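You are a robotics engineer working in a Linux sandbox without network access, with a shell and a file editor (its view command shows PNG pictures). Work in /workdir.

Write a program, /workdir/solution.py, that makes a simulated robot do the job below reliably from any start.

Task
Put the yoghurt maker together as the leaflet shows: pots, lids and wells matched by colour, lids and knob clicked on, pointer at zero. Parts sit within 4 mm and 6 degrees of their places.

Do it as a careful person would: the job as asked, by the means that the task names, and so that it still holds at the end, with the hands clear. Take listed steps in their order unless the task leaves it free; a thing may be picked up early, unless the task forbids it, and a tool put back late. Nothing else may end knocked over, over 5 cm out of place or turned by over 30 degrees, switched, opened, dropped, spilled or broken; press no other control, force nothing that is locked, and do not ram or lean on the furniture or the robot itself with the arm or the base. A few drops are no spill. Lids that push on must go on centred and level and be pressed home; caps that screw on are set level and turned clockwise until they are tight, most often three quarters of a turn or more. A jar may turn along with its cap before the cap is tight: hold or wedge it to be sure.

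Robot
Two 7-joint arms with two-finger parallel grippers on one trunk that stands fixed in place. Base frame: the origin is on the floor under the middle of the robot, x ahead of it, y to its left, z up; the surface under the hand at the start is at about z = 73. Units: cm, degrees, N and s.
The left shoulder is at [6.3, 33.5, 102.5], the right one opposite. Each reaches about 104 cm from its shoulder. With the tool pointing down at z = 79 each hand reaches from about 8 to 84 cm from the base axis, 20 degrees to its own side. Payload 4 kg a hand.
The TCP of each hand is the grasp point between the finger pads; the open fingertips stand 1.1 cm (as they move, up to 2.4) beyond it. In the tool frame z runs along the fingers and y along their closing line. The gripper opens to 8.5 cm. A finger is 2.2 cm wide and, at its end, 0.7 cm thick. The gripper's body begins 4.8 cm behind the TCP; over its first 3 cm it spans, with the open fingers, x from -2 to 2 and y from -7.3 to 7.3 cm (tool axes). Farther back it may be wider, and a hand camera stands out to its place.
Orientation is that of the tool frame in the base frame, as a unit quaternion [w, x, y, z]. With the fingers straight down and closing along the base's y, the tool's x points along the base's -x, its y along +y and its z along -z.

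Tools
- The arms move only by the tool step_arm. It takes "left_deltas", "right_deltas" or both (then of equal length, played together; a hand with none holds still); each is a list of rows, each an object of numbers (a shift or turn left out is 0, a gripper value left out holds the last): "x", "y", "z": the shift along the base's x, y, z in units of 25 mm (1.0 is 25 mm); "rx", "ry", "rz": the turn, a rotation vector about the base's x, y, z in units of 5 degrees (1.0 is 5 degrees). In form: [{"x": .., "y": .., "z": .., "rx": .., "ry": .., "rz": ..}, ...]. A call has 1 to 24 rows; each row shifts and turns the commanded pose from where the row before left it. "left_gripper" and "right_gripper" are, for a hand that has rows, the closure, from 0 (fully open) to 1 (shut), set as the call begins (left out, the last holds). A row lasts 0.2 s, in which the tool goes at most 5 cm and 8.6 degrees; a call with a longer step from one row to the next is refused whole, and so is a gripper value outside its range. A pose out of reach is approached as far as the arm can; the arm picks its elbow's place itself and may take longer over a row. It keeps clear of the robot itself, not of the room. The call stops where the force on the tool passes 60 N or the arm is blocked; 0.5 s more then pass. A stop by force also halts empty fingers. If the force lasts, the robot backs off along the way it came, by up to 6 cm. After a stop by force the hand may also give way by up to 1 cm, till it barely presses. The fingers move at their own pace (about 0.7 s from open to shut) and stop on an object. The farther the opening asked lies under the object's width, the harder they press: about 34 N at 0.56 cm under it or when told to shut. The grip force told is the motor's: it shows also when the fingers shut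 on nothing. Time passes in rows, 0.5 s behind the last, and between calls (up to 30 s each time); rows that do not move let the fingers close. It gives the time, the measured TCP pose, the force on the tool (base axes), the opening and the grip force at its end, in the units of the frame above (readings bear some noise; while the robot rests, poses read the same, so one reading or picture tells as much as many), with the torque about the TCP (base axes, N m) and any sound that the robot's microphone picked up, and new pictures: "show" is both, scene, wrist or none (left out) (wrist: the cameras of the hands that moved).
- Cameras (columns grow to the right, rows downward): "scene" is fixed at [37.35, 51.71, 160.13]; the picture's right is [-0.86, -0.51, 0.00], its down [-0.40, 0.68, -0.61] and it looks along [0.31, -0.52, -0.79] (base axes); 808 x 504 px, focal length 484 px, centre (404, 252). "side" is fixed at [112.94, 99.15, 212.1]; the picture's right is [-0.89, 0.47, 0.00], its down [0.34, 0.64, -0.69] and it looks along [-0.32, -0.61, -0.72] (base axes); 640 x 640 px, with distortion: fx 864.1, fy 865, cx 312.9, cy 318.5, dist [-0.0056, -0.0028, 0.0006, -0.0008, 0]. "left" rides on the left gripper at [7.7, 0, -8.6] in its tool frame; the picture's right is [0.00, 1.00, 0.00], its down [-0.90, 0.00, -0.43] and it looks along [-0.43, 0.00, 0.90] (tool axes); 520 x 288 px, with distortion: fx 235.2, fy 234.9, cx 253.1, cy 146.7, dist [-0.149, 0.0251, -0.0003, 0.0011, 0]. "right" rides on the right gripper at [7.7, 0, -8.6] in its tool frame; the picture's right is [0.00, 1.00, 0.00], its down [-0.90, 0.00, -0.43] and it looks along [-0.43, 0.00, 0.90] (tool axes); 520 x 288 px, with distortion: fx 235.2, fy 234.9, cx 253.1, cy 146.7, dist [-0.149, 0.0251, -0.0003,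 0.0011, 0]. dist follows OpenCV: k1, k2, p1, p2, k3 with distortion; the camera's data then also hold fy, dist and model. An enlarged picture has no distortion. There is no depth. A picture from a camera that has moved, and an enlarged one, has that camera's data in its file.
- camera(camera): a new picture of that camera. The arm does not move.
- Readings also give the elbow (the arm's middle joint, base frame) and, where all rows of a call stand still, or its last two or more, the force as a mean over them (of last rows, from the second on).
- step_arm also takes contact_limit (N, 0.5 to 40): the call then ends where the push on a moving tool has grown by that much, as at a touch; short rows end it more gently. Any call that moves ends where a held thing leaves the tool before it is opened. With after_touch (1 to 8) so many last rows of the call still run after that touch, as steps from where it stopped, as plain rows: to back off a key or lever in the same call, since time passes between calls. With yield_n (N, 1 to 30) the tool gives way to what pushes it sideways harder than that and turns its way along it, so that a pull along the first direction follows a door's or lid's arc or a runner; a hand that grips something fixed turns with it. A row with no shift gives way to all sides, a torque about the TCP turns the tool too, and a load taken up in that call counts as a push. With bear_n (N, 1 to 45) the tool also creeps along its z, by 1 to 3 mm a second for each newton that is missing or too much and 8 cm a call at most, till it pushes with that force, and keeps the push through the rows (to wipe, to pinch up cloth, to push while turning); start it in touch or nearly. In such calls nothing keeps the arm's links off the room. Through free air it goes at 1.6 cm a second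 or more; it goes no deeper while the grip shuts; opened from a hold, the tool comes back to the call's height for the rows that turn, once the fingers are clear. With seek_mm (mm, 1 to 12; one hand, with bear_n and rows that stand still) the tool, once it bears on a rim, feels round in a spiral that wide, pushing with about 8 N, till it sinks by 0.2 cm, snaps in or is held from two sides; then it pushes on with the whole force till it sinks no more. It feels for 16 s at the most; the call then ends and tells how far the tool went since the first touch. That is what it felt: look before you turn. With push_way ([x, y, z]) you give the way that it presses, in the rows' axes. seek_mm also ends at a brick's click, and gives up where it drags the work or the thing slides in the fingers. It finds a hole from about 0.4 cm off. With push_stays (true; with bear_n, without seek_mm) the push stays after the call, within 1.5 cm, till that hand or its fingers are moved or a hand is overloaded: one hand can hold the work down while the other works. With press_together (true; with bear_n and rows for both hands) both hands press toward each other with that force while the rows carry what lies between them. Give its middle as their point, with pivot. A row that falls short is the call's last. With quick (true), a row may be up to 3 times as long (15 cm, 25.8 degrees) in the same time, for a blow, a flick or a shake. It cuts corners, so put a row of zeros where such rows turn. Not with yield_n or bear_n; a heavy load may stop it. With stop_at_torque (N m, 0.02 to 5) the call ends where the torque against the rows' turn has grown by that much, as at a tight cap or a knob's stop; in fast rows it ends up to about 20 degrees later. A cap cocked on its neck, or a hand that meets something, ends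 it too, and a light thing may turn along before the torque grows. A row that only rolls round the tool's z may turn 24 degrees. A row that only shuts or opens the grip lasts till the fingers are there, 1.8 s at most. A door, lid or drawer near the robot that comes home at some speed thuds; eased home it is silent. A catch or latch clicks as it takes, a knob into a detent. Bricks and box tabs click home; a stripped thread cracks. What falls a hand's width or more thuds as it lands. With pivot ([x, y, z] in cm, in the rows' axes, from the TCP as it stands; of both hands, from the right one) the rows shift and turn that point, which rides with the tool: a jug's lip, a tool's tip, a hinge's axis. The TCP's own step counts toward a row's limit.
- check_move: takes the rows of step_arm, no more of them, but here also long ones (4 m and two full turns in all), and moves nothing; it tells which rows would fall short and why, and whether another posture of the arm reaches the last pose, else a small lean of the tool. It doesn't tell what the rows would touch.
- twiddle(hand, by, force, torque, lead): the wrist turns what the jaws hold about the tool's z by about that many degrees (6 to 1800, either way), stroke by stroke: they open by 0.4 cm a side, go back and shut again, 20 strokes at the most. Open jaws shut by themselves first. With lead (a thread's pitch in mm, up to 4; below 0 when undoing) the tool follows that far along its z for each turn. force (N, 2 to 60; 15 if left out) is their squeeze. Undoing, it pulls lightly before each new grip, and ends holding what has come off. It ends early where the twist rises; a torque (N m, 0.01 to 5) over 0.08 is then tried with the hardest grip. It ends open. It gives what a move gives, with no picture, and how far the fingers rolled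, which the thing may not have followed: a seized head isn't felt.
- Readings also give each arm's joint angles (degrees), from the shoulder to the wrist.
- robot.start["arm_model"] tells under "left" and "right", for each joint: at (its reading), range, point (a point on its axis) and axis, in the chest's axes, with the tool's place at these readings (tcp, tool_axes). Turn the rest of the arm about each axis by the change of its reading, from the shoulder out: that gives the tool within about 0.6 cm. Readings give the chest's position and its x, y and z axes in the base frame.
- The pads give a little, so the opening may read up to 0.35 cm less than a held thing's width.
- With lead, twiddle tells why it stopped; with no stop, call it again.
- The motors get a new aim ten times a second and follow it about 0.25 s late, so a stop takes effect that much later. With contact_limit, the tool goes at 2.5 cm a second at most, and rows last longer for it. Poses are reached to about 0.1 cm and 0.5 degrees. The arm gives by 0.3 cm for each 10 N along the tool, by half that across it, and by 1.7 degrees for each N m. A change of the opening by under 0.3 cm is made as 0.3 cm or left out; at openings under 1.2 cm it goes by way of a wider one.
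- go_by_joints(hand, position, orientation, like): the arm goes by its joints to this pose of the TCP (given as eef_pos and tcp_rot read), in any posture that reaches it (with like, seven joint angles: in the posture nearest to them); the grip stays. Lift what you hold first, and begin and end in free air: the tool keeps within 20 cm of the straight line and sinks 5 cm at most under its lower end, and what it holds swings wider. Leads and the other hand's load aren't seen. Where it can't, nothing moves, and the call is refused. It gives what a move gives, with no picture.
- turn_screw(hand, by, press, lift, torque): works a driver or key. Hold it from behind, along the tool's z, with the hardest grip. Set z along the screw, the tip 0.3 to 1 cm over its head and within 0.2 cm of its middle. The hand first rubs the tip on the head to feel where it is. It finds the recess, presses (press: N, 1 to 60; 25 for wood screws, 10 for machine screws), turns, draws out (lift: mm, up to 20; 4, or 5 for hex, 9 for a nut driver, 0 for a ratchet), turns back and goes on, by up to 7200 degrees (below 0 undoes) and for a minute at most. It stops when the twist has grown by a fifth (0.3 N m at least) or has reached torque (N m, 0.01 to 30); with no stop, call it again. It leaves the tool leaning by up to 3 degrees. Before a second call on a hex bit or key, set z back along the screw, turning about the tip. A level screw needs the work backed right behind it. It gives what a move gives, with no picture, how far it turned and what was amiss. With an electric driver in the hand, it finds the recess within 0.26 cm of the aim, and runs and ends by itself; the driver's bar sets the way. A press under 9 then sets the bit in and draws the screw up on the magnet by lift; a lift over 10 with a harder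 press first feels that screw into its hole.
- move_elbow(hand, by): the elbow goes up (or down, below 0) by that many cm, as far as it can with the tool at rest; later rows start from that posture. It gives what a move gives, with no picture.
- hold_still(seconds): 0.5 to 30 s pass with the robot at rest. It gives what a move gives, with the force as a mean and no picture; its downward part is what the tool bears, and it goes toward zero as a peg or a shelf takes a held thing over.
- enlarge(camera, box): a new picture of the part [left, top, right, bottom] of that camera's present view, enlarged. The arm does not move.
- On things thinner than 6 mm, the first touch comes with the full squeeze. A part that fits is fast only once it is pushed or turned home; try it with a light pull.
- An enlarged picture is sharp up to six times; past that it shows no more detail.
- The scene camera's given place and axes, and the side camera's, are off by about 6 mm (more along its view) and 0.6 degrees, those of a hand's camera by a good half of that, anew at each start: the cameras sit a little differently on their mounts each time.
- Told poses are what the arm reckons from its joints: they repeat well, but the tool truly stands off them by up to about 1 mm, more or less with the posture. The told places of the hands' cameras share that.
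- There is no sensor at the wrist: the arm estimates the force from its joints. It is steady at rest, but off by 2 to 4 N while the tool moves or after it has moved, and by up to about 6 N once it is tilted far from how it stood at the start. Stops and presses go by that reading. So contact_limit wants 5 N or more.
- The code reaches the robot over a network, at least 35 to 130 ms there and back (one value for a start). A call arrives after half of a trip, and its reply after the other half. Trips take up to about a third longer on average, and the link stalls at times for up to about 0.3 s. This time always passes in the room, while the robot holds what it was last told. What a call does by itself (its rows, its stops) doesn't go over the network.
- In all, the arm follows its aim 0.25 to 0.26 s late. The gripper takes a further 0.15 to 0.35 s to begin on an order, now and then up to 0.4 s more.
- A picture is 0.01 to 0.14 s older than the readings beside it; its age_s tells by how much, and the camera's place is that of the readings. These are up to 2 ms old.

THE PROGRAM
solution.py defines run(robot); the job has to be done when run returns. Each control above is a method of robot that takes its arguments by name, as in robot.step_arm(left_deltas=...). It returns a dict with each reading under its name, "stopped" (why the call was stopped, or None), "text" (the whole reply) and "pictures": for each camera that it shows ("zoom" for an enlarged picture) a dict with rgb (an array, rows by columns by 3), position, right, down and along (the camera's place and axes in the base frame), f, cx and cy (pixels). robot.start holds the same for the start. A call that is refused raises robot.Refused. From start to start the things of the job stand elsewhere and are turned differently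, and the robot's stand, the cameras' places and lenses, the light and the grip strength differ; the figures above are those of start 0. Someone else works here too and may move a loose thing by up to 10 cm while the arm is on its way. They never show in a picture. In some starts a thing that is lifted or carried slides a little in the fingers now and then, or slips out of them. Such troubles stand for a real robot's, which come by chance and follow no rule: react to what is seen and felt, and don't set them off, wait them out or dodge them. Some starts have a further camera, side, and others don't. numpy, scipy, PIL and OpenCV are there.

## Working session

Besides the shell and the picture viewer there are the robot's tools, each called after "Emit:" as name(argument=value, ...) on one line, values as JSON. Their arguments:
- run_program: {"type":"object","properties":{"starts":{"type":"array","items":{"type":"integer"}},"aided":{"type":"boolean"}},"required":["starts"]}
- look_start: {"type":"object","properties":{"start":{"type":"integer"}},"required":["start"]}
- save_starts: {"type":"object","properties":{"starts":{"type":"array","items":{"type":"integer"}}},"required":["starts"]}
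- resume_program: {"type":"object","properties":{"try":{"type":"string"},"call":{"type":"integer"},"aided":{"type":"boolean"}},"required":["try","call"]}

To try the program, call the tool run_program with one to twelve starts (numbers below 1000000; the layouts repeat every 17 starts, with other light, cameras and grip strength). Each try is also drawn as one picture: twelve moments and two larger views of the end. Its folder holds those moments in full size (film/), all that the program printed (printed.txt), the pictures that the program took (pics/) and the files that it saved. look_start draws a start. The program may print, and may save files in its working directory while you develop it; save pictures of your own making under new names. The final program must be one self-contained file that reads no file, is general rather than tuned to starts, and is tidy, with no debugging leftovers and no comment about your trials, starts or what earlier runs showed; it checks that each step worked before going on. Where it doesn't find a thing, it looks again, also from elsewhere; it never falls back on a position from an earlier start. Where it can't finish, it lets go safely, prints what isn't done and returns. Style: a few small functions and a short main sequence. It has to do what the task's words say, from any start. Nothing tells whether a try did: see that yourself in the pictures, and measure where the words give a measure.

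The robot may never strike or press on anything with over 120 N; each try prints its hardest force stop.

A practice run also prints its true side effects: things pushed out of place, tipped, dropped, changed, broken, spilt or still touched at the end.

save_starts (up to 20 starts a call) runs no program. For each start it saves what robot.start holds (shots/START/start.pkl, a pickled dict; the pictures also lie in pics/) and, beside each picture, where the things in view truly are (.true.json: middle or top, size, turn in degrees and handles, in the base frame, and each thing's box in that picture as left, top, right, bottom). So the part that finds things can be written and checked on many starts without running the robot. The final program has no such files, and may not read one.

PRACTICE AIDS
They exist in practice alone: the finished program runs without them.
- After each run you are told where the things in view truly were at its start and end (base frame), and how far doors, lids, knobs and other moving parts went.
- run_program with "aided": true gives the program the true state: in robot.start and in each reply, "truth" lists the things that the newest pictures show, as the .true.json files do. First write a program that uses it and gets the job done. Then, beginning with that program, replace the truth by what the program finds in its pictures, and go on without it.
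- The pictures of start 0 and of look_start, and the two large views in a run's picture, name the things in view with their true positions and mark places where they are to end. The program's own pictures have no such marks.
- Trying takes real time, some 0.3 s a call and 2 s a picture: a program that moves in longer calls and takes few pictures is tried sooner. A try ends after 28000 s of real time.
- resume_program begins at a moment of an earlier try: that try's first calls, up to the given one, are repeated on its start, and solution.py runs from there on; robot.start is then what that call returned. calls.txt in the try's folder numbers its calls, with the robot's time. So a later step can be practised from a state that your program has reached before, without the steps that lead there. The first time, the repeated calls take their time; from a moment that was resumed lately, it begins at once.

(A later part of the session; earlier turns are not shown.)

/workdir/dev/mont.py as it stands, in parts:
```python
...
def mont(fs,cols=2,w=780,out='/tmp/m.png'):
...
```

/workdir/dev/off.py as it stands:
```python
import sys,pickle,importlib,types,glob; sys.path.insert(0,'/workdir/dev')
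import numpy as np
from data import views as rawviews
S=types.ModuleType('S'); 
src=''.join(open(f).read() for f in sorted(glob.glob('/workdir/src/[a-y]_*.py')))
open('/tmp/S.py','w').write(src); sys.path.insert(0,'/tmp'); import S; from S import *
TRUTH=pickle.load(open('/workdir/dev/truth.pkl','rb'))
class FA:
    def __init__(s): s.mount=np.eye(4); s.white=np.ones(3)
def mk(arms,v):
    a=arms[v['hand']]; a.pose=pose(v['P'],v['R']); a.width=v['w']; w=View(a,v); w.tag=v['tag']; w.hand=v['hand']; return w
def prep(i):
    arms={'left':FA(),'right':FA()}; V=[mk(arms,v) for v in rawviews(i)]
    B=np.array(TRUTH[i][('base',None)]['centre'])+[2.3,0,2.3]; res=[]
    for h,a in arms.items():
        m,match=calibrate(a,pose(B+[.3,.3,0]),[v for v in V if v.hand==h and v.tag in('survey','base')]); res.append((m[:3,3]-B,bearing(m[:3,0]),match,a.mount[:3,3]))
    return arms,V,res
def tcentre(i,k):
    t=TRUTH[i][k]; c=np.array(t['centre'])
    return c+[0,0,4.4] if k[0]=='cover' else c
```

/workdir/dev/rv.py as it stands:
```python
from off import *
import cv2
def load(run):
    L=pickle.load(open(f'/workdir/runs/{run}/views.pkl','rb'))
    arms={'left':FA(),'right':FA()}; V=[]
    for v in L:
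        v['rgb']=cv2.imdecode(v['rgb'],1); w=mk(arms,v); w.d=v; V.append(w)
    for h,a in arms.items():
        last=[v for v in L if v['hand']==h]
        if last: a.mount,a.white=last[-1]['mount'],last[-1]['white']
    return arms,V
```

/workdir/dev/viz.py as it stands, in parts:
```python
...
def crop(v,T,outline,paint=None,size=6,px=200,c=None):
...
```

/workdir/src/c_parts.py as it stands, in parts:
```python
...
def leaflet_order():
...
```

Emit:
run_program(starts=[17,25,30,21,27], aided=true)

```text
start 17: the program ran to its end; ended at 1380 s after 808 calls; force stops 0; side effects: none; picture: runs/015_start17/film.png
truly, at the start (base frame, cm): yoghurt pot middle [78.6, -34.9, 77.9], turned 106.0 degrees; yoghurt pot middle [67.9, -59.4, 75.7], turned -180.0 degrees; yoghurt pot middle [86.8, -31.1, 76.4], turned 29.0 degrees; yoghurt pot middle [66.5, -29.5, 77.9], turned -90.0 degrees; yoghurt pot middle [68.7, -38.1, 77.9], turned 146.0 degrees; yoghurt pot middle [80.9, -46.6, 77.9], turned -173.0 degrees; clear cover middle [61.7, 26.8, 79.7], turned -180.0 degrees; pot lid middle [59.4, 9.7, 75.2], turned -90.0 degrees; pot lid middle [58.0, -27.8, 75.2], turned -99.0 degrees; pot lid middle [58.2, -38.7, 75.2], turned -69.0 degrees; pot lid middle [68.3, 9.7, 75.2], turned -90.0 degrees; pot lid middle [77.2, 9.7, 75.2], turned -90.0 degrees; pot lid middle [55.4, -51.4, 75.2], turned -167.0 degrees; timer knob middle [48.8, -6.1, 75.4], turned -111.0 degrees; yoghurt maker base middle [66.1, -9.5, 76.7], turned -90.0 degrees; yoghurt maker board middle [65.0, -9.5, 73.7], turned -90.0 degrees
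truly, at the end (base frame, cm): yoghurt pot middle [72.4, -1.4, 80.5], turned -178.0 degrees; yoghurt pot middle [72.5, -9.4, 80.5], turned -84.0 degrees; yoghurt pot middle [72.5, -17.4, 80.5], turned 80.0 degrees; yoghurt pot middle [64.7, -1.5, 80.5], turned -44.0 degrees; yoghurt pot middle [64.7, -9.5, 80.5], turned -130.0 degrees; yoghurt pot middle [64.6, -17.4, 80.5], turned -126.0 degrees; clear cover middle [68.5, -9.5, 82.3], turned 90.0 degrees; pot lid middle [72.5, -1.4, 83.7], turned -105.0 degrees; pot lid middle [72.5, -9.4, 83.5], turned 6.0 degrees; pot lid middle [72.5, -17.4, 83.5], turned -12.0 degrees; pot lid middle [64.7, -1.5, 83.5], turned -75.0 degrees; pot lid middle [64.7, -9.5, 83.5], turned -107.0 degrees; pot lid middle [64.6, -17.4, 83.5], turned -107.0 degrees; timer knob middle [56.9, -17.0, 78.1], turned -91.0 degrees
green pot: it has moved; looking again
green pot: it has moved; looking again
purple pot: it has moved; looking again
purple pot: it has moved; looking again
purple pot: it has moved; looking again
blue pot: it slipped out of the fingers; looking again
The yoghurt maker is put together.

start 25: the program ran to its end; ended at 1004 s after 587 calls; force stops 0; side effects: pressed on left tiles with the arm or base; picture: runs/015_start25/film.png
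truly, at the start (base frame, cm): yoghurt pot middle [66.5, -26.6, 77.9], turned -104.0 degrees; yoghurt pot middle [64.3, -34.3, 77.9], turned -98.0 degrees; yoghurt pot middle [79.0, -18.9, 75.7], turned -98.0 degrees; yoghurt pot middle [59.7, -18.0, 77.9], turned 5.0 degrees; yoghurt pot middle [54.1, -27.9, 77.9], turned -2.0 degrees; yoghurt pot middle [78.5, -37.1, 75.7], turned 87.0 degrees; clear cover middle [51.2, 46.6, 79.7], turned 85.0 degrees; pot lid middle [49.4, 24.7, 75.2], turned -90.0 degrees; pot lid middle [46.5, -14.5, 75.2], turned -90.0 degrees; pot lid middle [46.5, -23.0, 75.2], turned -90.0 degrees; pot lid middle [58.3, 24.7, 75.2], turned -90.0 degrees; pot lid middle [67.1, 29.5, 75.2], turned -156.0 degrees; pot lid middle [48.2, -36.4, 75.2], turned 18.0 degrees; timer knob middle [36.7, 20.0, 74.5], turned -90.0 degrees; yoghurt maker base middle [56.1, 5.5, 76.7], turned -90.0 degrees; yoghurt maker board middle [55.0, 5.5, 73.7], turned -90.0 degrees
truly, at the end (base frame, cm): yoghurt pot middle [62.4, 13.5, 80.5], turned -27.0 degrees; yoghurt pot middle [62.5, 5.5, 80.5], turned -67.0 degrees; yoghurt pot middle [62.5, -2.4, 80.5], turned -105.0 degrees; yoghurt pot middle [59.7, -18.0, 77.9], turned 5.0 degrees; yoghurt pot middle [54.1, -27.9, 77.9], turned -2.0 degrees; yoghurt pot middle [44.6, -25.6, 77.2], turned -180.0 degrees; clear cover middle [51.2, 46.6, 79.7], turned 85.0 degrees; pot lid middle [62.4, 13.4, 83.7], turned -91.0 degrees; pot lid middle [62.5, 5.5, 83.5], turned -108.0 degrees; pot lid middle [62.5, -2.4, 83.5], turned 2.0 degrees; pot lid middle [58.3, 24.7, 75.2], turned -90.0 degrees; pot lid middle [67.1, 29.5, 75.2], turned -156.0 degrees; pot lid middle [48.2, -36.4, 75.2], turned 18.0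 degrees; timer knob middle [36.7, 20.0, 74.5], turned -90.0 degrees
purple pot: the right arm fell short; looking again
purple pot: the right arm fell short; looking again
purple pot: the right arm fell short; looking again
purple pot: the right arm fell short; looking again
purple pot: the right arm fell short; looking again
purple pot: the right arm fell short; looking again
purple pot: the right arm fell short; looking again
purple pot: the right arm fell short; looking again
e Setback(f'the {self.name} arm fell short')
<run_path>.Setback: the right arm fell short

During handling of the above exception, another exception occurred:

Traceback (most recent call last):
  File "solution.py", line 1077, in run
    try: _run(_Robot(robot))
         ~~~~^^^^^^^^^^^^^^^
  File "solution.py", line 981, in run
    print(f'{part.name}: {reason}; looking again')
    ~~~~~^^^^^^^^^^^^^^^^^^^^^^^^^^^^^^^^^^^^^^^^^
  File "solution.py", line 999, in print
    if _L['n'] > 7: raise RuntimeError('too many')
                    ^^^^^^^^^^^^^^^^^^^^^^^^^^^^^^
RuntimeError: too many

start 30: the program ran to its end; ended at 652 s after 316 calls; force stops 0; side effects: none; picture: runs/015_start30/film.png
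truly, at the start (base frame, cm): yoghurt pot middle [70.9, -19.1, 77.9], turned 122.0 degrees; yoghurt pot middle [56.5, -31.5, 77.9], turned -90.0 degrees; yoghurt pot middle [74.7, -8.6, 77.0], turned 73.0 degrees; yoghurt pot middle [56.5, -14.5, 77.9], turned -90.0 degrees; yoghurt pot middle [56.7, -21.8, 77.9], turned -18.0 degrees; yoghurt pot middle [65.9, -34.3, 77.9], turned 117.0 degrees; clear cover middle [59.9, 38.5, 79.7], turned -179.0 degrees; pot lid middle [49.4, 24.7, 75.2], turned -90.0 degrees; pot lid middle [46.5, -14.5, 75.2], turned -90.0 degrees; pot lid middle [46.5, -23.0, 75.2], turned -90.0 degrees; pot lid middle [58.3, 24.7, 75.2], turned -90.0 degrees; pot lid middle [67.2, 24.7, 75.2], turned -90.0 degrees; pot lid middle [46.5, -31.5, 75.2], turned -90.0 degrees; timer knob middle [36.6, 15.6, 74.5], turned -91.0 degrees; yoghurt maker base middle [56.1, 5.5, 76.7], turned -90.0 degrees; yoghurt maker board middle [55.0, 5.5, 73.7], turned -90.0 degrees
truly, at the end (base frame, cm): yoghurt pot middle [70.9, -19.1, 77.9], turned 122.0 degrees; yoghurt pot middle [56.5, -31.5, 77.9], turned -90.0 degrees; yoghurt pot middle [74.7, -8.6, 77.0], turned 73.0 degrees; yoghurt pot middle [56.5, -14.5, 77.9], turned -90.0 degrees; yoghurt pot middle [56.7, -21.8, 77.9], turned -18.0 degrees; yoghurt pot middle [65.9, -34.3, 77.9], turned 117.0 degrees; clear cover middle [59.9, 38.5, 79.7], turned -179.0 degrees; pot lid middle [49.4, 24.7, 75.2], turned -90.0 degrees; pot lid middle [46.5, -14.5, 75.2], turned -90.0 degrees; pot lid middle [46.5, -23.0, 75.2], turned -90.0 degrees; pot lid middle [58.3, 24.7, 75.2], turned -90.0 degrees; pot lid middle [67.2, 24.7, 75.2], turned -90.0 degrees; pot lid middle [46.5, -31.5, 75.2], turned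 -90.0 degrees; timer knob middle [36.6, 15.6, 74.5], turned -91.0 degrees; yoghurt maker base middle [56.1, 5.5, 76.7], turned -90.0 degrees; yoghurt maker board middle [55.0, 5.5, 73.7], turned -90.0 degrees
green pot: it has moved; looking again
green pot: it has moved; looking again
green pot: it has moved; looking again
green pot: it has moved; looking again
green pot: it has moved; looking again
green pot: it has moved; looking again
green pot: it has moved; looking again
green pot: it has moved; looking again
py", line 845, in pick
    raise Setback('it has moved')
<run_path>.Setback: it has moved

During handling of the above exception, another exception occurred:

Traceback (most recent call last):
  File "solution.py", line 1077, in run
    try: _run(_Robot(robot))
         ~~~~^^^^^^^^^^^^^^^
  File "solution.py", line 981, in run
    print(f'{part.name}: {reason}; looking again')
    ~~~~~^^^^^^^^^^^^^^^^^^^^^^^^^^^^^^^^^^^^^^^^^
  File "solution.py", line 999, in print
    if _L['n'] > 7: raise RuntimeError('too many')
                    ^^^^^^^^^^^^^^^^^^^^^^^^^^^^^^
RuntimeError: too many

start 21: the program ran to its end; ended at 1129 s after 639 calls; force stops 0; side effects: none; picture: runs/015_start21/film.png
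truly, at the start (base frame, cm): yoghurt pot middle [74.9, -24.1, 77.9], turned -116.0 degrees; yoghurt pot middle [61.4, -34.1, 77.9], turned -134.0 degrees; yoghurt pot middle [74.8, -13.5, 77.9], turned -63.0 degrees; yoghurt pot middle [65.4, -13.8, 77.9], turned -42.0 degrees; yoghurt pot middle [64.0, -23.9, 77.9], turned 147.0 degrees; yoghurt pot middle [72.9, -36.5, 77.9], turned -137.0 degrees; clear cover middle [60.7, 47.1, 79.7], turned 40.0 degrees; pot lid middle [49.2, 26.5, 75.2], turned 0.0 degrees; pot lid middle [46.1, -14.1, 75.2], turned 68.0 degrees; pot lid middle [50.4, -25.4, 75.2], turned 31.0 degrees; pot lid middle [63.3, 24.7, 75.2], turned -90.0 degrees; pot lid middle [74.8, 25.9, 75.2], turned -84.0 degrees; pot lid middle [52.6, -34.8, 75.2], turned -104.0 degrees; timer knob middle [42.3, 13.2, 74.7], turned -30.0 degrees; yoghurt maker base middle [61.1, 5.5, 76.7], turned -90.0 degrees; yoghurt maker board middle [60.0, 5.5, 73.7], turned -90.0 degrees
truly, at the end (base frame, cm): yoghurt pot middle [67.4, 13.5, 80.5], turned -77.0 degrees; yoghurt pot middle [67.4, 5.5, 80.5], turned -103.0 degrees; yoghurt pot middle [67.5, -2.4, 80.5], turned -38.0 degrees; yoghurt pot middle [59.6, 13.6, 80.5], turned -16.0 degrees; yoghurt pot middle [59.6, 5.5, 80.5], turned 161.0 degrees; yoghurt pot middle [59.7, -2.5, 80.5], turned -122.0 degrees; clear cover middle [63.6, 5.4, 82.3], turned -90.0 degrees; pot lid middle [67.4, 13.5, 83.5], turned -60.0 degrees; pot lid middle [67.4, 5.5, 83.5], turned 143.0 degrees; pot lid middle [67.5, -2.4, 83.5], turned 47.0 degrees; pot lid middle [59.6, 13.6, 83.5], turned 164.0 degrees; pot lid middle [59.6, 5.5, 83.5], turned -113.0 degrees; pot lid middle [59.7, -2.5, 83.5], turned -59.0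 degrees; timer knob middle [51.9, -2.0, 78.1], turned -91.0 degrees
red pot: it has moved; looking again
red pot: it has moved; looking again
knob: the hand finds no room to put it; looking again
The yoghurt maker is put together.

start 27: the program ran to its end; ended at 928 s after 552 calls; force stops 0; side effects: none; picture: runs/015_start27/film.png
truly, at the start (base frame, cm): yoghurt pot middle [79.8, -20.5, 77.9], turned 28.0 degrees; yoghurt pot middle [66.5, -26.5, 77.9], turned -90.0 degrees; yoghurt pot middle [77.6, -7.4, 77.9], turned 105.0 degrees; yoghurt pot middle [66.5, -9.5, 77.9], turned -90.0 degrees; yoghurt pot middle [68.0, -18.3, 77.9], turned -72.0 degrees; yoghurt pot middle [75.2, -31.3, 77.9], turned 16.0 degrees; clear cover middle [67.1, 53.1, 79.7], turned 139.0 degrees; pot lid middle [56.1, 31.8, 75.2], turned 17.0 degrees; pot lid middle [56.5, -9.5, 75.2], turned -90.0 degrees; pot lid middle [56.5, -18.0, 75.2], turned -90.0 degrees; pot lid middle [68.1, 31.8, 75.2], turned 66.0 degrees; pot lid middle [78.0, 32.6, 75.2], turned 103.0 degrees; pot lid middle [54.8, -33.3, 74.9], turned 167.0 degrees; timer knob middle [50.3, 22.1, 75.4], turned -24.0 degrees; yoghurt maker base middle [66.1, 10.5, 76.7], turned -90.0 degrees; yoghurt maker board middle [65.0, 10.5, 73.7], turned -90.0 degrees
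truly, at the end (base frame, cm): yoghurt pot middle [72.4, 18.6, 80.5], turned 61.0 degrees; yoghurt pot middle [72.5, 10.6, 80.5], turned -65.0 degrees; yoghurt pot middle [72.5, 2.5, 80.5], turned 90.0 degrees; yoghurt pot middle [66.5, -9.5, 77.9], turned -90.0 degrees; yoghurt pot middle [64.6, 10.5, 80.5], turned -72.0 degrees; yoghurt pot middle [64.7, 2.5, 80.5], turned 46.0 degrees; clear cover middle [67.1, 53.1, 79.7], turned 139.0 degrees; pot lid middle [72.4, 18.6, 83.5], turned 2.0 degrees; pot lid middle [72.5, 10.6, 83.5], turned -90.0 degrees; pot lid middle [72.5, 2.4, 83.7], turned -90.0 degrees; pot lid middle [68.1, 31.8, 75.2], turned 66.0 degrees; pot lid middle [77.2, 33.2, 75.2], turned 101.0 degrees; pot lid middle [54.8, -33.3, 74.9], turned 167.0 degrees; timer knob middle [50.3, 22.1, 75.4], turned -24.0 degrees; yoghurt maker leaflet middle [96.5, 30.4, 86.3], turned -94.0 degrees; yoghurt maker base middle [66.1, 10.5, 76.7], turned -90.0 degrees
orange pot: it is not where it was; looking again
orange pot: the fingers find no room around it; looking again
orange pot: the grip missed it; looking again
orange pot: the grip missed it; looking again
orange pot: the grip missed it; looking again
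orange pot: the grip missed it; looking again
orange pot: the fingers find no room around it; looking again
orange pot: it has moved; looking again
py", line 845, in pick
    raise Setback('it has moved')
<run_path>.Setback: it has moved

During handling of the above exception, another exception occurred:

Traceback (most recent call last):
  File "solution.py", line 1077, in run
    try: _run(_Robot(robot))
         ~~~~^^^^^^^^^^^^^^^
  File "solution.py", line 981, in run
    print(f'{part.name}: {reason}; looking again')
    ~~~~~^^^^^^^^^^^^^^^^^^^^^^^^^^^^^^^^^^^^^^^^^
  File "solution.py", line 999, in print
    if _L['n'] > 7: raise RuntimeError('too many')
                    ^^^^^^^^^^^^^^^^^^^^^^^^^^^^^^
RuntimeError: too many
```

```bash
cd /workdir; python dev/lg.py 015
```

```text
== 015_start17 [808  1380] PRINT The yoghurt maker is put together.
[ 54   111] pick green pot RAISED Setback('it has moved') best 0.21
[ 92   176] pick green pot RAISED Setback('it has moved') best 0.23
[133   252] pick green pot at [86.7, -30.9, 76.4] err [-0.1, 0.01, 0.0] tilt 0.0/0 w 5.28 best 0.31
[135   254] check_grip green pot prior at [72.2, -17.4, 90.0] err [-0.07, 0.16, 0.35] tilt 0.3/1 | new at [72.2, -17.4, 90.0] err [-0.07, 0.16, 0.35] tilt 0.3/1 | d [0.0, 0.0, 0.0] 0.0 best 0.00
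[146   274] inspect green pot at [72.3, -17.3, 80.4] err [-0.09, 0.12, -0.11] tilt 0.0/0 seat [0.04, 0.08, -0.11] best 0.41
[151   283] plan yellow pot right ASIDE lean [0.0, -0.0] yaw 90
[165   313] set_aside yellow pot [-5.94, -39.0, -3.37] clicked False best 0.00
[171   324] plan yellow pot right ASIDE lean [50.0, 1.0] yaw 1
[186   354] set_aside yellow pot [-5.84, -39.12, -2.45] clicked False best 0.00
[224   415] pick red pot at [78.5, -34.7, 77.9] err [-0.06, 0.18, 0.0] tilt 0.0/0 w 5.28 best 0.29
[226   418] check_grip red pot prior at [72.3, -1.4, 89.9] err [-0.02, 0.03, 0.0] tilt 0.2/0 | new at [72.1, -1.6, 90.2] err [-0.16, -0.21, 0.32] tilt 14.5/0 | d [-0.15, 0.0, -0.4] 14.3 best 0.00
[268   504] press_home green lid [0.04, 0.18, 0.07] clicked True best 0.00
[304   562] press_home yellow lid [0.02, 0.12, 0.09] clicked True best 0.00
[340   616] press_home red lid [0.04, 0.15, 0.05] clicked True best 0.00
[354   635] pick purple pot RAISED Setback('it has moved') best 0.24
[391   693] pick purple pot RAISED Setback('it has moved') best 0.24
[428   750] pick purple pot RAISED Setback('it has moved') best 0.22
[469   815] pick purple pot at [80.6, -46.5, 77.9] err [-0.26, 0.21, 0.0] tilt 0.0/0 w 5.24 best 0.26
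[471   818] check_grip purple pot prior at [64.4, -17.3, 89.9] err [-0.29, 0.16, -0.02] tilt 0.2/1 | new at [64.1, -17.2, 90.1] err [-0.6, 0.25, 0.24] tilt 16.1/1 | d [-0.22, 0.0, -0.36] 16.0 best 0.00
[490   858] pick purple pot at [64.1, -17.0, 80.8] err [0.05, 0.34, -0.22] tilt 17.4/16 w 5.24 best 0.39
[541   940]       right {} [66.28, -29.34, 91.02] w 0.84 F [-0.0, 1.0, -0.0] [] the held thing left the tool; the comman
[541   940] pick blue pot RAISED Setback('it slipped out of the fingers') best 0.31
[583  1004] pick blue pot at [66.0, -29.1, 77.9] err [-0.06, -0.01, 0.0] tilt 0.0/0 w 5.16 best 0.34
[626  1072] press_home purple lid [0.08, 0.15, 0.06] clicked True best 0.00
[666  1154] press_home orange lid [0.13, -0.05, -0.06] clicked True best 0.00
[703  1211] press_home blue lid [0.16, -0.08, 0.06] clicked True best 0.00
[745  1278] check_grip knob prior at [56.8, -16.9, 87.3] err [-0.16, 0.13, -0.09] tilt 0.1/0 yawerr 3.8 | new at [56.8, -16.9, 87.3] err [-0.16, 0.13, -0.09] tilt 0.1/0 yawerr 3.8 | d [-0.0, -0.0, 0.0] 0.0 best 0.00
   seeks 4 snaps 7
== 015_start21 [639  1129] PRINT The yoghurt maker is put together.
[ 58   118] pick green pot at [74.9, -13.6, 77.9] err [0.05, -0.11, 0.0] tilt 0.0/0 w 5.15 best 0.27
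[ 60   120] check_grip green pot prior at [67.6, -2.6, 90.0] err [0.08, -0.05, -0.02] tilt 0.2/0 | new at [66.9, -3.0, 89.2] err [-0.63, -0.45, -0.76] tilt 7.5/0 | d [-1.02, 0.0, 0.41] 7.7 best 0.00
[118   223] inspect yellow pot at [67.7, 5.1, 80.5] err [0.22, -0.36, -0.01] tilt 0.0/0 seat [0.22, -0.24, -0.01] best 0.53
[126   235] pick red pot RAISED Setback('it has moved') best 0.00
[163   300] pick red pot RAISED Setback('it has moved') best 0.23
[206   377] pick red pot at [71.3, -19.9, 77.9] err [-0.09, -0.32, 0.0] tilt 0.0/0 w 5.28 best 0.26
[208   380] check_grip red pot prior at [67.5, 13.4, 89.8] err [-0.13, -0.24, -0.01] tilt 0.0/0 | new at [67.0, 12.9, 89.1] err [-0.57, -0.7, -0.71] tilt 8.8/0 | d [-0.84, 0.0, 0.44] 8.8 best 0.00
[232   442] pick red pot at [67.0, 12.7, 81.1] err [-0.1, -0.19, 0.02] tilt 19.1/18 w 5.25 best 0.40
[278   519] press_home green lid [-0.11, -0.05, -0.04] clicked True best 0.00
[316   578] press_home yellow lid [0.08, 0.03, 0.13] clicked True best 0.00
[364   650] pick purple pot at [72.9, -36.6, 77.9] err [0.05, -0.09, 0.0] tilt 0.0/0 w 5.28 best 0.30
[412   727] pick blue pot at [65.5, -13.9, 77.9] err [-0.02, -0.14, 0.0] tilt 0.0/0 w 5.28 best 0.33
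[456   794] press_home purple lid [0.09, -0.01, 0.08] clicked True best 0.00
[477   824] check_grip orange lid prior at [59.6, 5.3, 87.3] err [0.02, -0.1, -0.02] tilt 0.1/0 | new at [59.6, 5.4, 86.9] err [-0.04, -0.04, -0.39] tilt 39.6/0 | d [-0.14, -0.0, 0.35] 39.6 best 0.00
[487   870] check_grip orange lid prior at [59.7, 5.4, 87.3] err [0.16, -0.41, -0.29] tilt 0.1/8 | new at [59.5, 5.8, 87.5] err [-0.05, -0.03, -0.12] tilt 3.9/8 | d [-0.15, 0.0, -0.44] 4.0 best 0.00
[506   902] press_home orange lid [-0.17, -0.0, -0.01] clicked True best 0.00
[543   971] plan knob left ASIDE lean [-1.0, 0.0] yaw -15
[554   994] check_grip knob prior at [49.5, -25.6, 87.4] err [-0.1, -0.08, -0.16] tilt 0.1/7 yawerr -0.2 | new at [47.6, -25.6, 88.0] err [-2.04, -0.08, 0.39] tilt 19.5/7 yawerr -1.0 | d [1.14, 0.0, -1.67] 19.6 best 0.00
[554   994] set_aside knob RAISED Setback('the hand finds no room to put it') best 0.00
[554   994] set_aside knob RAISED Setback('the hand finds no room to put it') best 0.00
[554   994] set_aside knob RAISED Setback('the hand finds no room to put it') best 0.00
[554   994] set_aside knob RAISED Setback('the hand finds no room to put it') best 0.00
   seeks 13 snaps 7
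== 015_start25 
[ 50   104] plan green pot right ASIDE lean [9.0, -1.0] yaw -8
[ 62   125] check_grip green pot prior at [42.4, -47.7, 89.0] err [-0.27, -0.1, 0.14] tilt 89.9/91 | new at [42.4, -47.7, 88.8] err [-0.31, -0.12, -0.13] tilt 93.1/91 | d [-0.09, 0.0, 0.26] 3.2 best 0.00
[ 68   137] set_aside green pot [-19.83, -45.0, -4.89] clicked False best 0.00
[ 73   144] plan green pot right ASIDE lean [-36.0, -21.0] yaw 30
[ 81   159] pick green pot at [42.4, -47.4, 75.7] err [-0.26, -0.14, 0.06] tilt 91.8/91 w 5.13 best 0.25
[ 88   176] set_aside green pot [14.32, -15.0, -4.19] clicked False best 0.00
[102   198] pick green pot at [76.4, -17.5, 76.4] err [-0.24, -0.09, 0.0] tilt 0.0/0 w 5.28 best 0.31
[114   215] inspect green pot at [62.1, -2.6, 80.4] err [-0.32, -0.18, -0.14] tilt 0.0/0 seat [-0.15, -0.03, -0.14] best 0.43
[152   274] pick red pot at [66.0, -26.5, 77.9] err [-0.63, -0.0, 0.0] tilt 0.0/0 w 5.13 best 0.26
[154   278] check_grip red pot prior at [62.2, 13.6, 89.9] err [-0.3, -0.54, -0.03] tilt 0.5/1 | new at [62.1, 13.3, 89.3] err [-0.44, -0.78, -0.56] tilt 7.9/1 | d [-0.45, 0.0, 0.4] 8.4 best 0.00
[167   309] inspect red pot at [62.2, 13.6, 80.4] err [-0.33, -0.01, -0.12] tilt 0.0/0 seat [-0.06, 0.13, -0.12] best 0.46
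[198   358] press_home green lid [-0.02, 0.08, 0.12] clicked True best 0.00
[236   416] press_home yellow lid [-0.06, 0.06, 0.1] clicked True best 0.00
[257   445] check_grip red lid prior at [62.2, 13.4, 87.3] err [-0.1, 0.0, -0.31] tilt 0.4/0 | new at [62.2, 13.4, 87.3] err [-0.1, 0.0, -0.31] tilt 0.4/0 | d [0.0, 0.0, 0.0] 0.0 best 0.00
[275   471] press_home red lid [0.05, -0.03, 0.02] clicked True best 0.00
[283   484]       right {} [64.37, -41.36, 91.16] w 8.47 F [3.0, 3.0, 2.0] [] the arm was blocked (upper arm on someth
[284   485]       right {} [64.31, -41.29, 91.22] w 8.47 F [0.0, 1.0, -1.0] [] the arm was blocked (upper arm on someth
[285   486]       right {} [64.34, -41.2, 91.37] w 8.47 F [-1.0, 1.0, -1.0] [] the arm was blocked (upper arm on someth
[285   486] inspect purple pot RAISED Setback('the right arm fell short') best 0.00
[285   486] PRINT purple pot: the right arm fell short; looking again
[318   541] plan purple pot right ASIDE lean [51.0, -3.0] yaw -3
[329   562] check_grip purple pot prior at [46.4, -17.6, 90.0] err [-0.08, 0.04, 0.16] tilt 0.4/177 | new at [46.4, -17.6, 90.0] err [-0.08, 0.04, 0.16] tilt 0.4/177 | d [-0.0, -0.0, -0.0] 0.0 best 0.00
[332   569] set_aside purple pot RAISED Setback('the right arm fell short') best 0.00
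[332   569] PRINT purple pot: the right arm fell short; looking again
[335   572] set_aside purple pot RAISED Setback('the right arm fell short') best 0.00
[339   575] set_aside purple pot RAISED Setback('the right arm fell short') best 0.00
[342   578] set_aside purple pot RAISED Setback('the right arm fell short') best 0.00
[379   641] plan purple pot left ASIDE lean [29.0, 7.0] yaw -164
[394   675] set_aside purple pot [-10.1, -22.99, -3.21] clicked False best 0.00
[400   683] plan purple pot right ASIDE lean [0.0, 39.0] yaw -90
[402   692]       right {} [44.93, -35.04, 97.62] w 8.51 F [1.0, -2.0, 0.0] [] the arm was blocked (upper arm on someth
[403   694]       right {} [44.98, -33.61, 97.0] w 8.51 F [0.0, -2.0, 0.0] [] the arm was blocked (upper arm on someth
[404   695]       right {} [44.91, -33.08, 96.32] w 8.51 F [1.0, -3.0, 2.0] [] the arm was blocked (upper arm on someth
[404   695] pick purple pot RAISED Setback('the right arm fell short') best 0.00
[404   695] PRINT purple pot: the right arm fell short; looking again
[420   714]       right {} [45.02, -41.34, 103.22] w 8.51 F [3.0, -2.0, -2.0] [] the arm was blocked (upper arm on someth
[436   747]       right {} [44.23, -36.55, 97.29] w 8.51 F [2.0, -1.0, -2.0] [] the arm was blocked (upper arm on someth
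[437   749]       right {} [44.17, -35.25, 96.93] w 8.51 F [2.0, -3.0, -0.0] [] the arm was blocked (upper arm on someth
[438   751]       right {} [44.11, -34.74, 96.53] w 8.51 F [2.0, -2.0, 1.0] [] the arm was blocked (upper arm on someth
[438   751] inspect purple pot RAISED Setback('the right arm fell short') best 0.00
[438   751] PRINT purple pot: the right arm fell short; looking again
[454   768]       right {} [45.22, -40.86, 103.03] w 8.51 F [3.0, 0.0, 0.0] [] the arm was blocked (upper arm on someth
[470   801]       right {} [43.59, -38.08, 97.6] w 8.51 F [2.0, -2.0, 1.0] [] the arm was blocked (upper arm on someth
[471   803]       right {} [43.41, -36.44, 96.99] w 8.51 F [1.0, -3.0, 0.0] [] the arm was blocked (upper arm on someth
[472   805]       right {} [43.31, -34.95, 96.67] w 8.51 F [1.0, -3.0, 1.0] [] the arm was blocked (upper arm on someth
[472   805] inspect purple pot RAISED Setback('the right arm fell short') best 0.00
[472   805] PRINT purple pot: the right arm fell short; looking again
[487   821]       right {} [45.05, -41.36, 103.09] w 8.51 F [2.0, 0.0, -1.0] [] the arm was blocked (upper arm on someth
[506   857] plan purple pot right ASIDE lean [0.0, 49.0] yaw -90
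[508   865]       right {} [44.83, -36.86, 98.63] w 8.51 F [3.0, -3.0, 1.0] [] the arm was blocked (upper arm on someth
[509   867]       right {} [44.89, -35.7, 98.74] w 8.51 F [3.0, -0.0, 0.0] [] the arm was blocked (upper arm on someth
[510   869]       right {} [44.88, -34.41, 98.42] w 8.51 F [2.0, -3.0, 1.0] [] the arm was blocked (upper arm on someth
[510   869] pick purple pot RAISED Setback('the right arm fell short') best 0.00
[510   869] PRINT purple pot: the right arm fell short; looking again
[525   884]       right {} [44.94, -41.69, 103.1] w 8.51 F [3.0, 1.0, 0.0] [] the arm was blocked (upper arm on someth
[544   924] plan purple pot right ASIDE lean [-0.0, 40.0] yaw -90
[546   933]       right {} [44.91, -34.98, 97.68] w 8.51 F [3.0, -3.0, 1.0] [] the arm was blocked (upper arm on someth
[547   935]       right {} [44.95, -33.34, 96.99] w 8.51 F [1.0, -2.0, 2.0] [] the arm was blocked (upper arm on someth
[548   937]       right {} [44.98, -32.24, 96.44] w 8.51 F [2.0, -3.0, 0.0] [] the arm was blocked (upper arm on someth
[548   937] pick purple pot RAISED Setback('the right arm fell short') best 0.00
[548   937] PRINT purple pot: the right arm fell short; looking again
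[564   957]       right {} [45.1, -40.93, 103.2] w 8.51 F [3.0, -1.0, 1.0] [] the arm was blocked (upper arm on someth
[583   993] plan purple pot right ASIDE lean [-0.0, 50.0] yaw 90
[585  1001]       right {} [44.94, -37.37, 100.83] w 8.51 F [2.0, -3.0, -0.0] [] the arm was blocked (upper arm on someth
[586  1002]       right {} [44.83, -35.48, 101.12] w 8.51 F [1.0, -3.0, 0.0] [] the arm was blocked (upper arm on someth
[587  1004]       right {} [44.9, -33.43, 101.5] w 8.51 F [4.0, -1.0, 1.0] [] the arm was blocked (upper arm on someth
[587  1004] pick purple pot RAISED Setback('the right arm fell short') best 0.00
[587  1004] PRINT purple pot: the right arm fell short; looking again
  File "solution.py", line 979, in run
  File "solution.py", line 963, in advance
  File "solution.py", line 1056, in g
  File "solution.py", line 837, in pick
  File "solution.py", line 603, in travel
  File "solution.py", line 582, in settle
    raise Setback(f'the {self.name} arm fell short')
<run_path>.Setback: the right arm fell short
  File "solution.py", line 1077, in run
  File "solution.py", line 981, in run
  File "solution.py", line 999, in print
    if _L['n'] > 7: raise RuntimeError('too many')
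RuntimeError: too many
   seeks 3 snaps 3
== 015_start27 
[ 58   117] pick green pot at [77.6, -7.3, 77.9] err [0.0, 0.03, 0.0] tilt 0.0/0 w 5.27 best 0.37
[ 83   155] pick yellow pot at [66.5, -26.8, 77.9] err [-0.12, -0.17, 0.0] tilt 0.0/0 w 5.12 best 0.30
[ 85   158] check_grip yellow pot prior at [72.4, 10.6, 89.9] err [-0.06, -0.1, 0.01] tilt 0.3/1 | new at [72.1, 10.3, 90.2] err [-0.39, -0.43, 0.25] tilt 17.1/1 | d [-0.36, -0.0, -0.39] 17.0 best 0.00
[129   241] pick red pot at [79.8, -20.6, 77.9] err [-0.01, -0.06, 0.0] tilt 0.0/0 w 5.17 best 0.37
[172   327] press_home green lid [0.08, -0.02, -0.05] clicked True best 0.00
[229   425] inspect red lid at [72.5, 18.6, 83.7] err [0.02, 0.11, -0.17] tilt 0.0/10 seat [0.12, 0.08, 0.23] best 0.71
[234   434] press_home red lid [0.12, 0.08, 0.23] clicked True best 0.00
[254   465] pick purple pot at [75.2, -31.3, 77.9] err [0.0, -0.03, 0.0] tilt 0.0/0 w 5.27 best 0.35
[289   519] inspect orange pot RAISED Setback('it is not where it was') best 0.29
[320   566] inspect orange pot at [77.6, 33.6, 76.2] err [5.19, 14.97, -4.35] tilt 164.9/0 seat  best 0.51
[347   593] su survey missing [' cover']
[352   615] inspect orange pot at [76.8, 32.7, 77.2] err [4.4, 14.06, -3.3] tilt 39.5/0 seat  best 0.50
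[359   628] pick orange pot RAISED Setback('the grip missed it') best 0.42
[392   679] inspect orange pot at [79.0, 33.3, 77.2] err [6.65, 14.68, -3.25] tilt 38.0/0 seat  best 0.49
[392   679] plan orange pot left ASIDE lean [10.0, 6.0] yaw 31
[400   693] pick orange pot RAISED Setback('the grip missed it') best 0.26
[434   743] inspect orange pot at [79.3, 32.7, 77.0] err [6.9, 14.12, -3.47] tilt 40.7/0 seat  best 0.51
[434   743] plan orange pot left ASIDE lean [19.0, 2.0] yaw 5
[441   756] pick orange pot RAISED Setback('the grip missed it') best 0.28
[475   809] inspect orange pot at [79.4, 33.7, 76.4] err [7.01, 15.09, -4.1] tilt 53.6/0 seat  best 0.45
[475   809] plan orange pot left ASIDE lean [26.0, 4.0] yaw 9
[482   822] pick orange pot RAISED Setback('the grip missed it') best 0.33
[515   874] inspect orange pot at [77.2, 33.8, 75.6] err [4.81, 15.23, -4.89] tilt 168.0/0 seat  best 0.51
[548   922] inspect orange pot at [78.3, 33.0, 77.2] err [5.92, 14.43, -3.33] tilt 36.2/0 seat  best 0.47
[548   922] plan orange pot left ASIDE lean [14.0, -3.0] yaw -12
[552   928] pick orange pot RAISED Setback('it has moved') best 0.23
  File "solution.py", line 979, in run
  File "solution.py", line 963, in advance
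  File "solution.py", line 1056, in g
  File "solution.py", line 845, in pick
  File "solution.py", line 1077, in run
  File "solution.py", line 981, in run
  File "solution.py", line 999, in print
    if _L['n'] > 7: raise RuntimeError('too many')
RuntimeError: too many
   seeks 3 snaps 3
== 015_start30 
[ 54   116] pick green pot RAISED Setback('it has moved') best 0.13
[ 91   188] pick green pot RAISED Setback('it has moved') best 0.12
[128   263] pick green pot RAISED Setback('it has moved') best 0.14
[160   325] plan green pot right ASIDE lean [17.0, -3.0] yaw -9
[165   336] pick green pot RAISED Setback('it has moved') best 0.14
[198   403] plan green pot right ASIDE lean [17.0, -2.0] yaw -7
[203   415] pick green pot RAISED Setback('it has moved') best 0.15
[240   491] pick green pot RAISED Setback('it has moved') best 0.14
[277   566] pick green pot RAISED Setback('it has moved') best 0.13
[310   637] plan green pot right ASIDE lean [27.0, -5.0] yaw -10
[316   652] pick green pot RAISED Setback('it has moved') best 0.17
  File "solution.py", line 979, in run
  File "solution.py", line 963, in advance
  File "solution.py", line 1056, in g
  File "solution.py", line 845, in pick
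  File "solution.py", line 1077, in run
  File "solution.py", line 981, in run
  File "solution.py", line 999, in print
    if _L['n'] > 7: raise RuntimeError('too many')
RuntimeError: too many
   seeks 0 snaps 0
```

```bash
cd /workdir; cat >> dev/rv.py <<'EOF'
PARTS={p.name:p for p in leaflet_order()}
NAMES={'Pot':'yoghurt pot','Lid':'pot lid','Knob':'timer knob','Cover':'clear cover'}
def truth_near(v,part,c):
    ts=[t for t in v.d['truth'] if t['name']==NAMES[type(part).__name__]]
    return min(ts,key=lambda t:np.linalg.norm(c-t['centre'])) if ts else None
def events(V,tag):
    out=[]
    for v in V:
        if v.d['tag'][0]==tag:
            if tag=='inspect' and out and len(out[-1])==1 and out[-1][0].d['tag']==v.d['tag'] and v.d['call']-out[-1][0].d['call']<7: out[-1].append(v)
            else: out.append([v])
    return out
EOF
cat > /tmp/a.py <<'EOF'
import sys; sys.path.insert(0,'/workdir/dev')
from rv import *; from mont import mont; from viz import crop
ims=[]
for run in ['015_start17','015_start21','015_start30','015_start25','015_start27']:
    arms,V=load(run); seen=set()
    for (v,) in events(V,'pick'):
        p=PARTS[v.d['tag'][1]]
        if p.hollow and (p.name,) not in seen:
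            seen.add((p.name,)); T=v.d['poses'][p.name]; ims.append(crop(v,T,p.outline,size=5.5,px=250))
mont(ims,6,250)
EOF
OMP_NUM_THREADS=1 python /tmp/a.py; grep -n "red lid" -B4 -A3 runs/015_start17/log.txt | grep -v survey | cut -c1-200 | sed -n 8,40p
```

```text
10-[ 92   176] pick green pot RAISED Setback('it has moved') best 0.23
11-[ 92   176] PRINT green pot: it has moved; looking again
13-[125   237] inspect green pot at [86.8, -30.9, 76.4] err [0.01, 0.19, 0.0] tilt 0.0/0 seat  best 0.51 cpu 0.6
14-[125   237] plan green pot right direct lean [29.0, 8.0] yaw 15 cpu 0.1
15-[133   252] pick green pot at [86.7, -30.9, 76.4] err [-0.1, 0.01, 0.0] tilt 0.0/0 w 5.28 best 0.31 cpu 0.1
--
66-[302   559]       right {'contact_limit': 8} [72.54, -8.99, 86.95] w 0.0 F [-1.0, 0.0, 3.0] [] the force on the tool changed by as much
67-[303   561]       right {'bear_n': 40} [72.62, -8.97, 86.8] w 0.0 F [-12.0, -5.0, 38.0] ['heard: snap'] 
68-[304   562] press_home yellow lid [0.02, 0.12, 0.09] clicked True best 0.00 cpu 0.1
69-[310   570] inspect yellow lid at [72.4, -9.2, 83.4] err [-0.01, 0.18, -0.09] tilt 0.0/0 seat [0.12, 0.14, -0.09] best 0.78 cpu 0.4
70:[314   575] inspect red lid at [59.3, 9.9, 75.2] err [-0.09, 0.22, 0.0] tilt 0.0/0 seat  best 0.81 cpu 0.4
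71:[314   575] plan red lid right direct lean [10.0, 17.0] yaw 60 cpu 0.4
72:[322   590] pick red lid at [59.3, 9.9, 75.2] err [-0.0, 0.11, 0.0] tilt 0.0/0 w 5.69 best 0.76 cpu 0.1
73:[324   592] check_grip red lid prior at [72.3, -1.4, 87.3] err [0.02, 0.11, -0.11] tilt 0.2/0 | new at [72.3, -1.4, 87.3] err [0.02, 0.11, -0.11] tilt 0.2/0 | d [0.0, 0.0, -0.0] 0.0 best 0.00 cpu 0
74-[326   596]       right {'contact_limit': 8} [72.2, -1.49, 85.46] w 5.69 F [1.0, -1.0, 2.0] [] the force on the tool changed by as much
75:[329   600] seat red lid [0.16, 0.07, 0.07] clicked False best 0.00 cpu 0.2
76:[335   607] inspect red lid at [72.3, -1.2, 83.5] err [-0.09, 0.19, -0.15] tilt 0.0/0 seat [0.04, 0.15, 0.05] best 0.76 cpu 0.4
77-[338   613]       right {'contact_limit': 8} [72.59, -0.92, 86.94] w 0.0 F [0.0, 0.0, 2.0] ['heard: snap'] the force on the tool changed by as much
78:[340   616] press_home red lid [0.04, 0.15, 0.05] clicked True best 0.00 cpu 0.1
79:[346   623] inspect red lid at [72.4, -1.2, 83.6] err [-0.04, 0.18, -0.13] tilt 0.0/0 seat [0.09, 0.14, 0.07] best 0.74 cpu 0.3
80-[350   629] inspect purple pot at [80.9, -46.5, 77.9] err [-0.01, 0.14, 0.0] tilt 0.0/0 seat  best 0.45 cpu 0.7
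81-[350   629] plan purple pot right direct lean [19.0, -5.0] yaw -15 cpu 0.3
82-[354   635] pick purple pot RAISED Setback('it has moved') best 0.24
```

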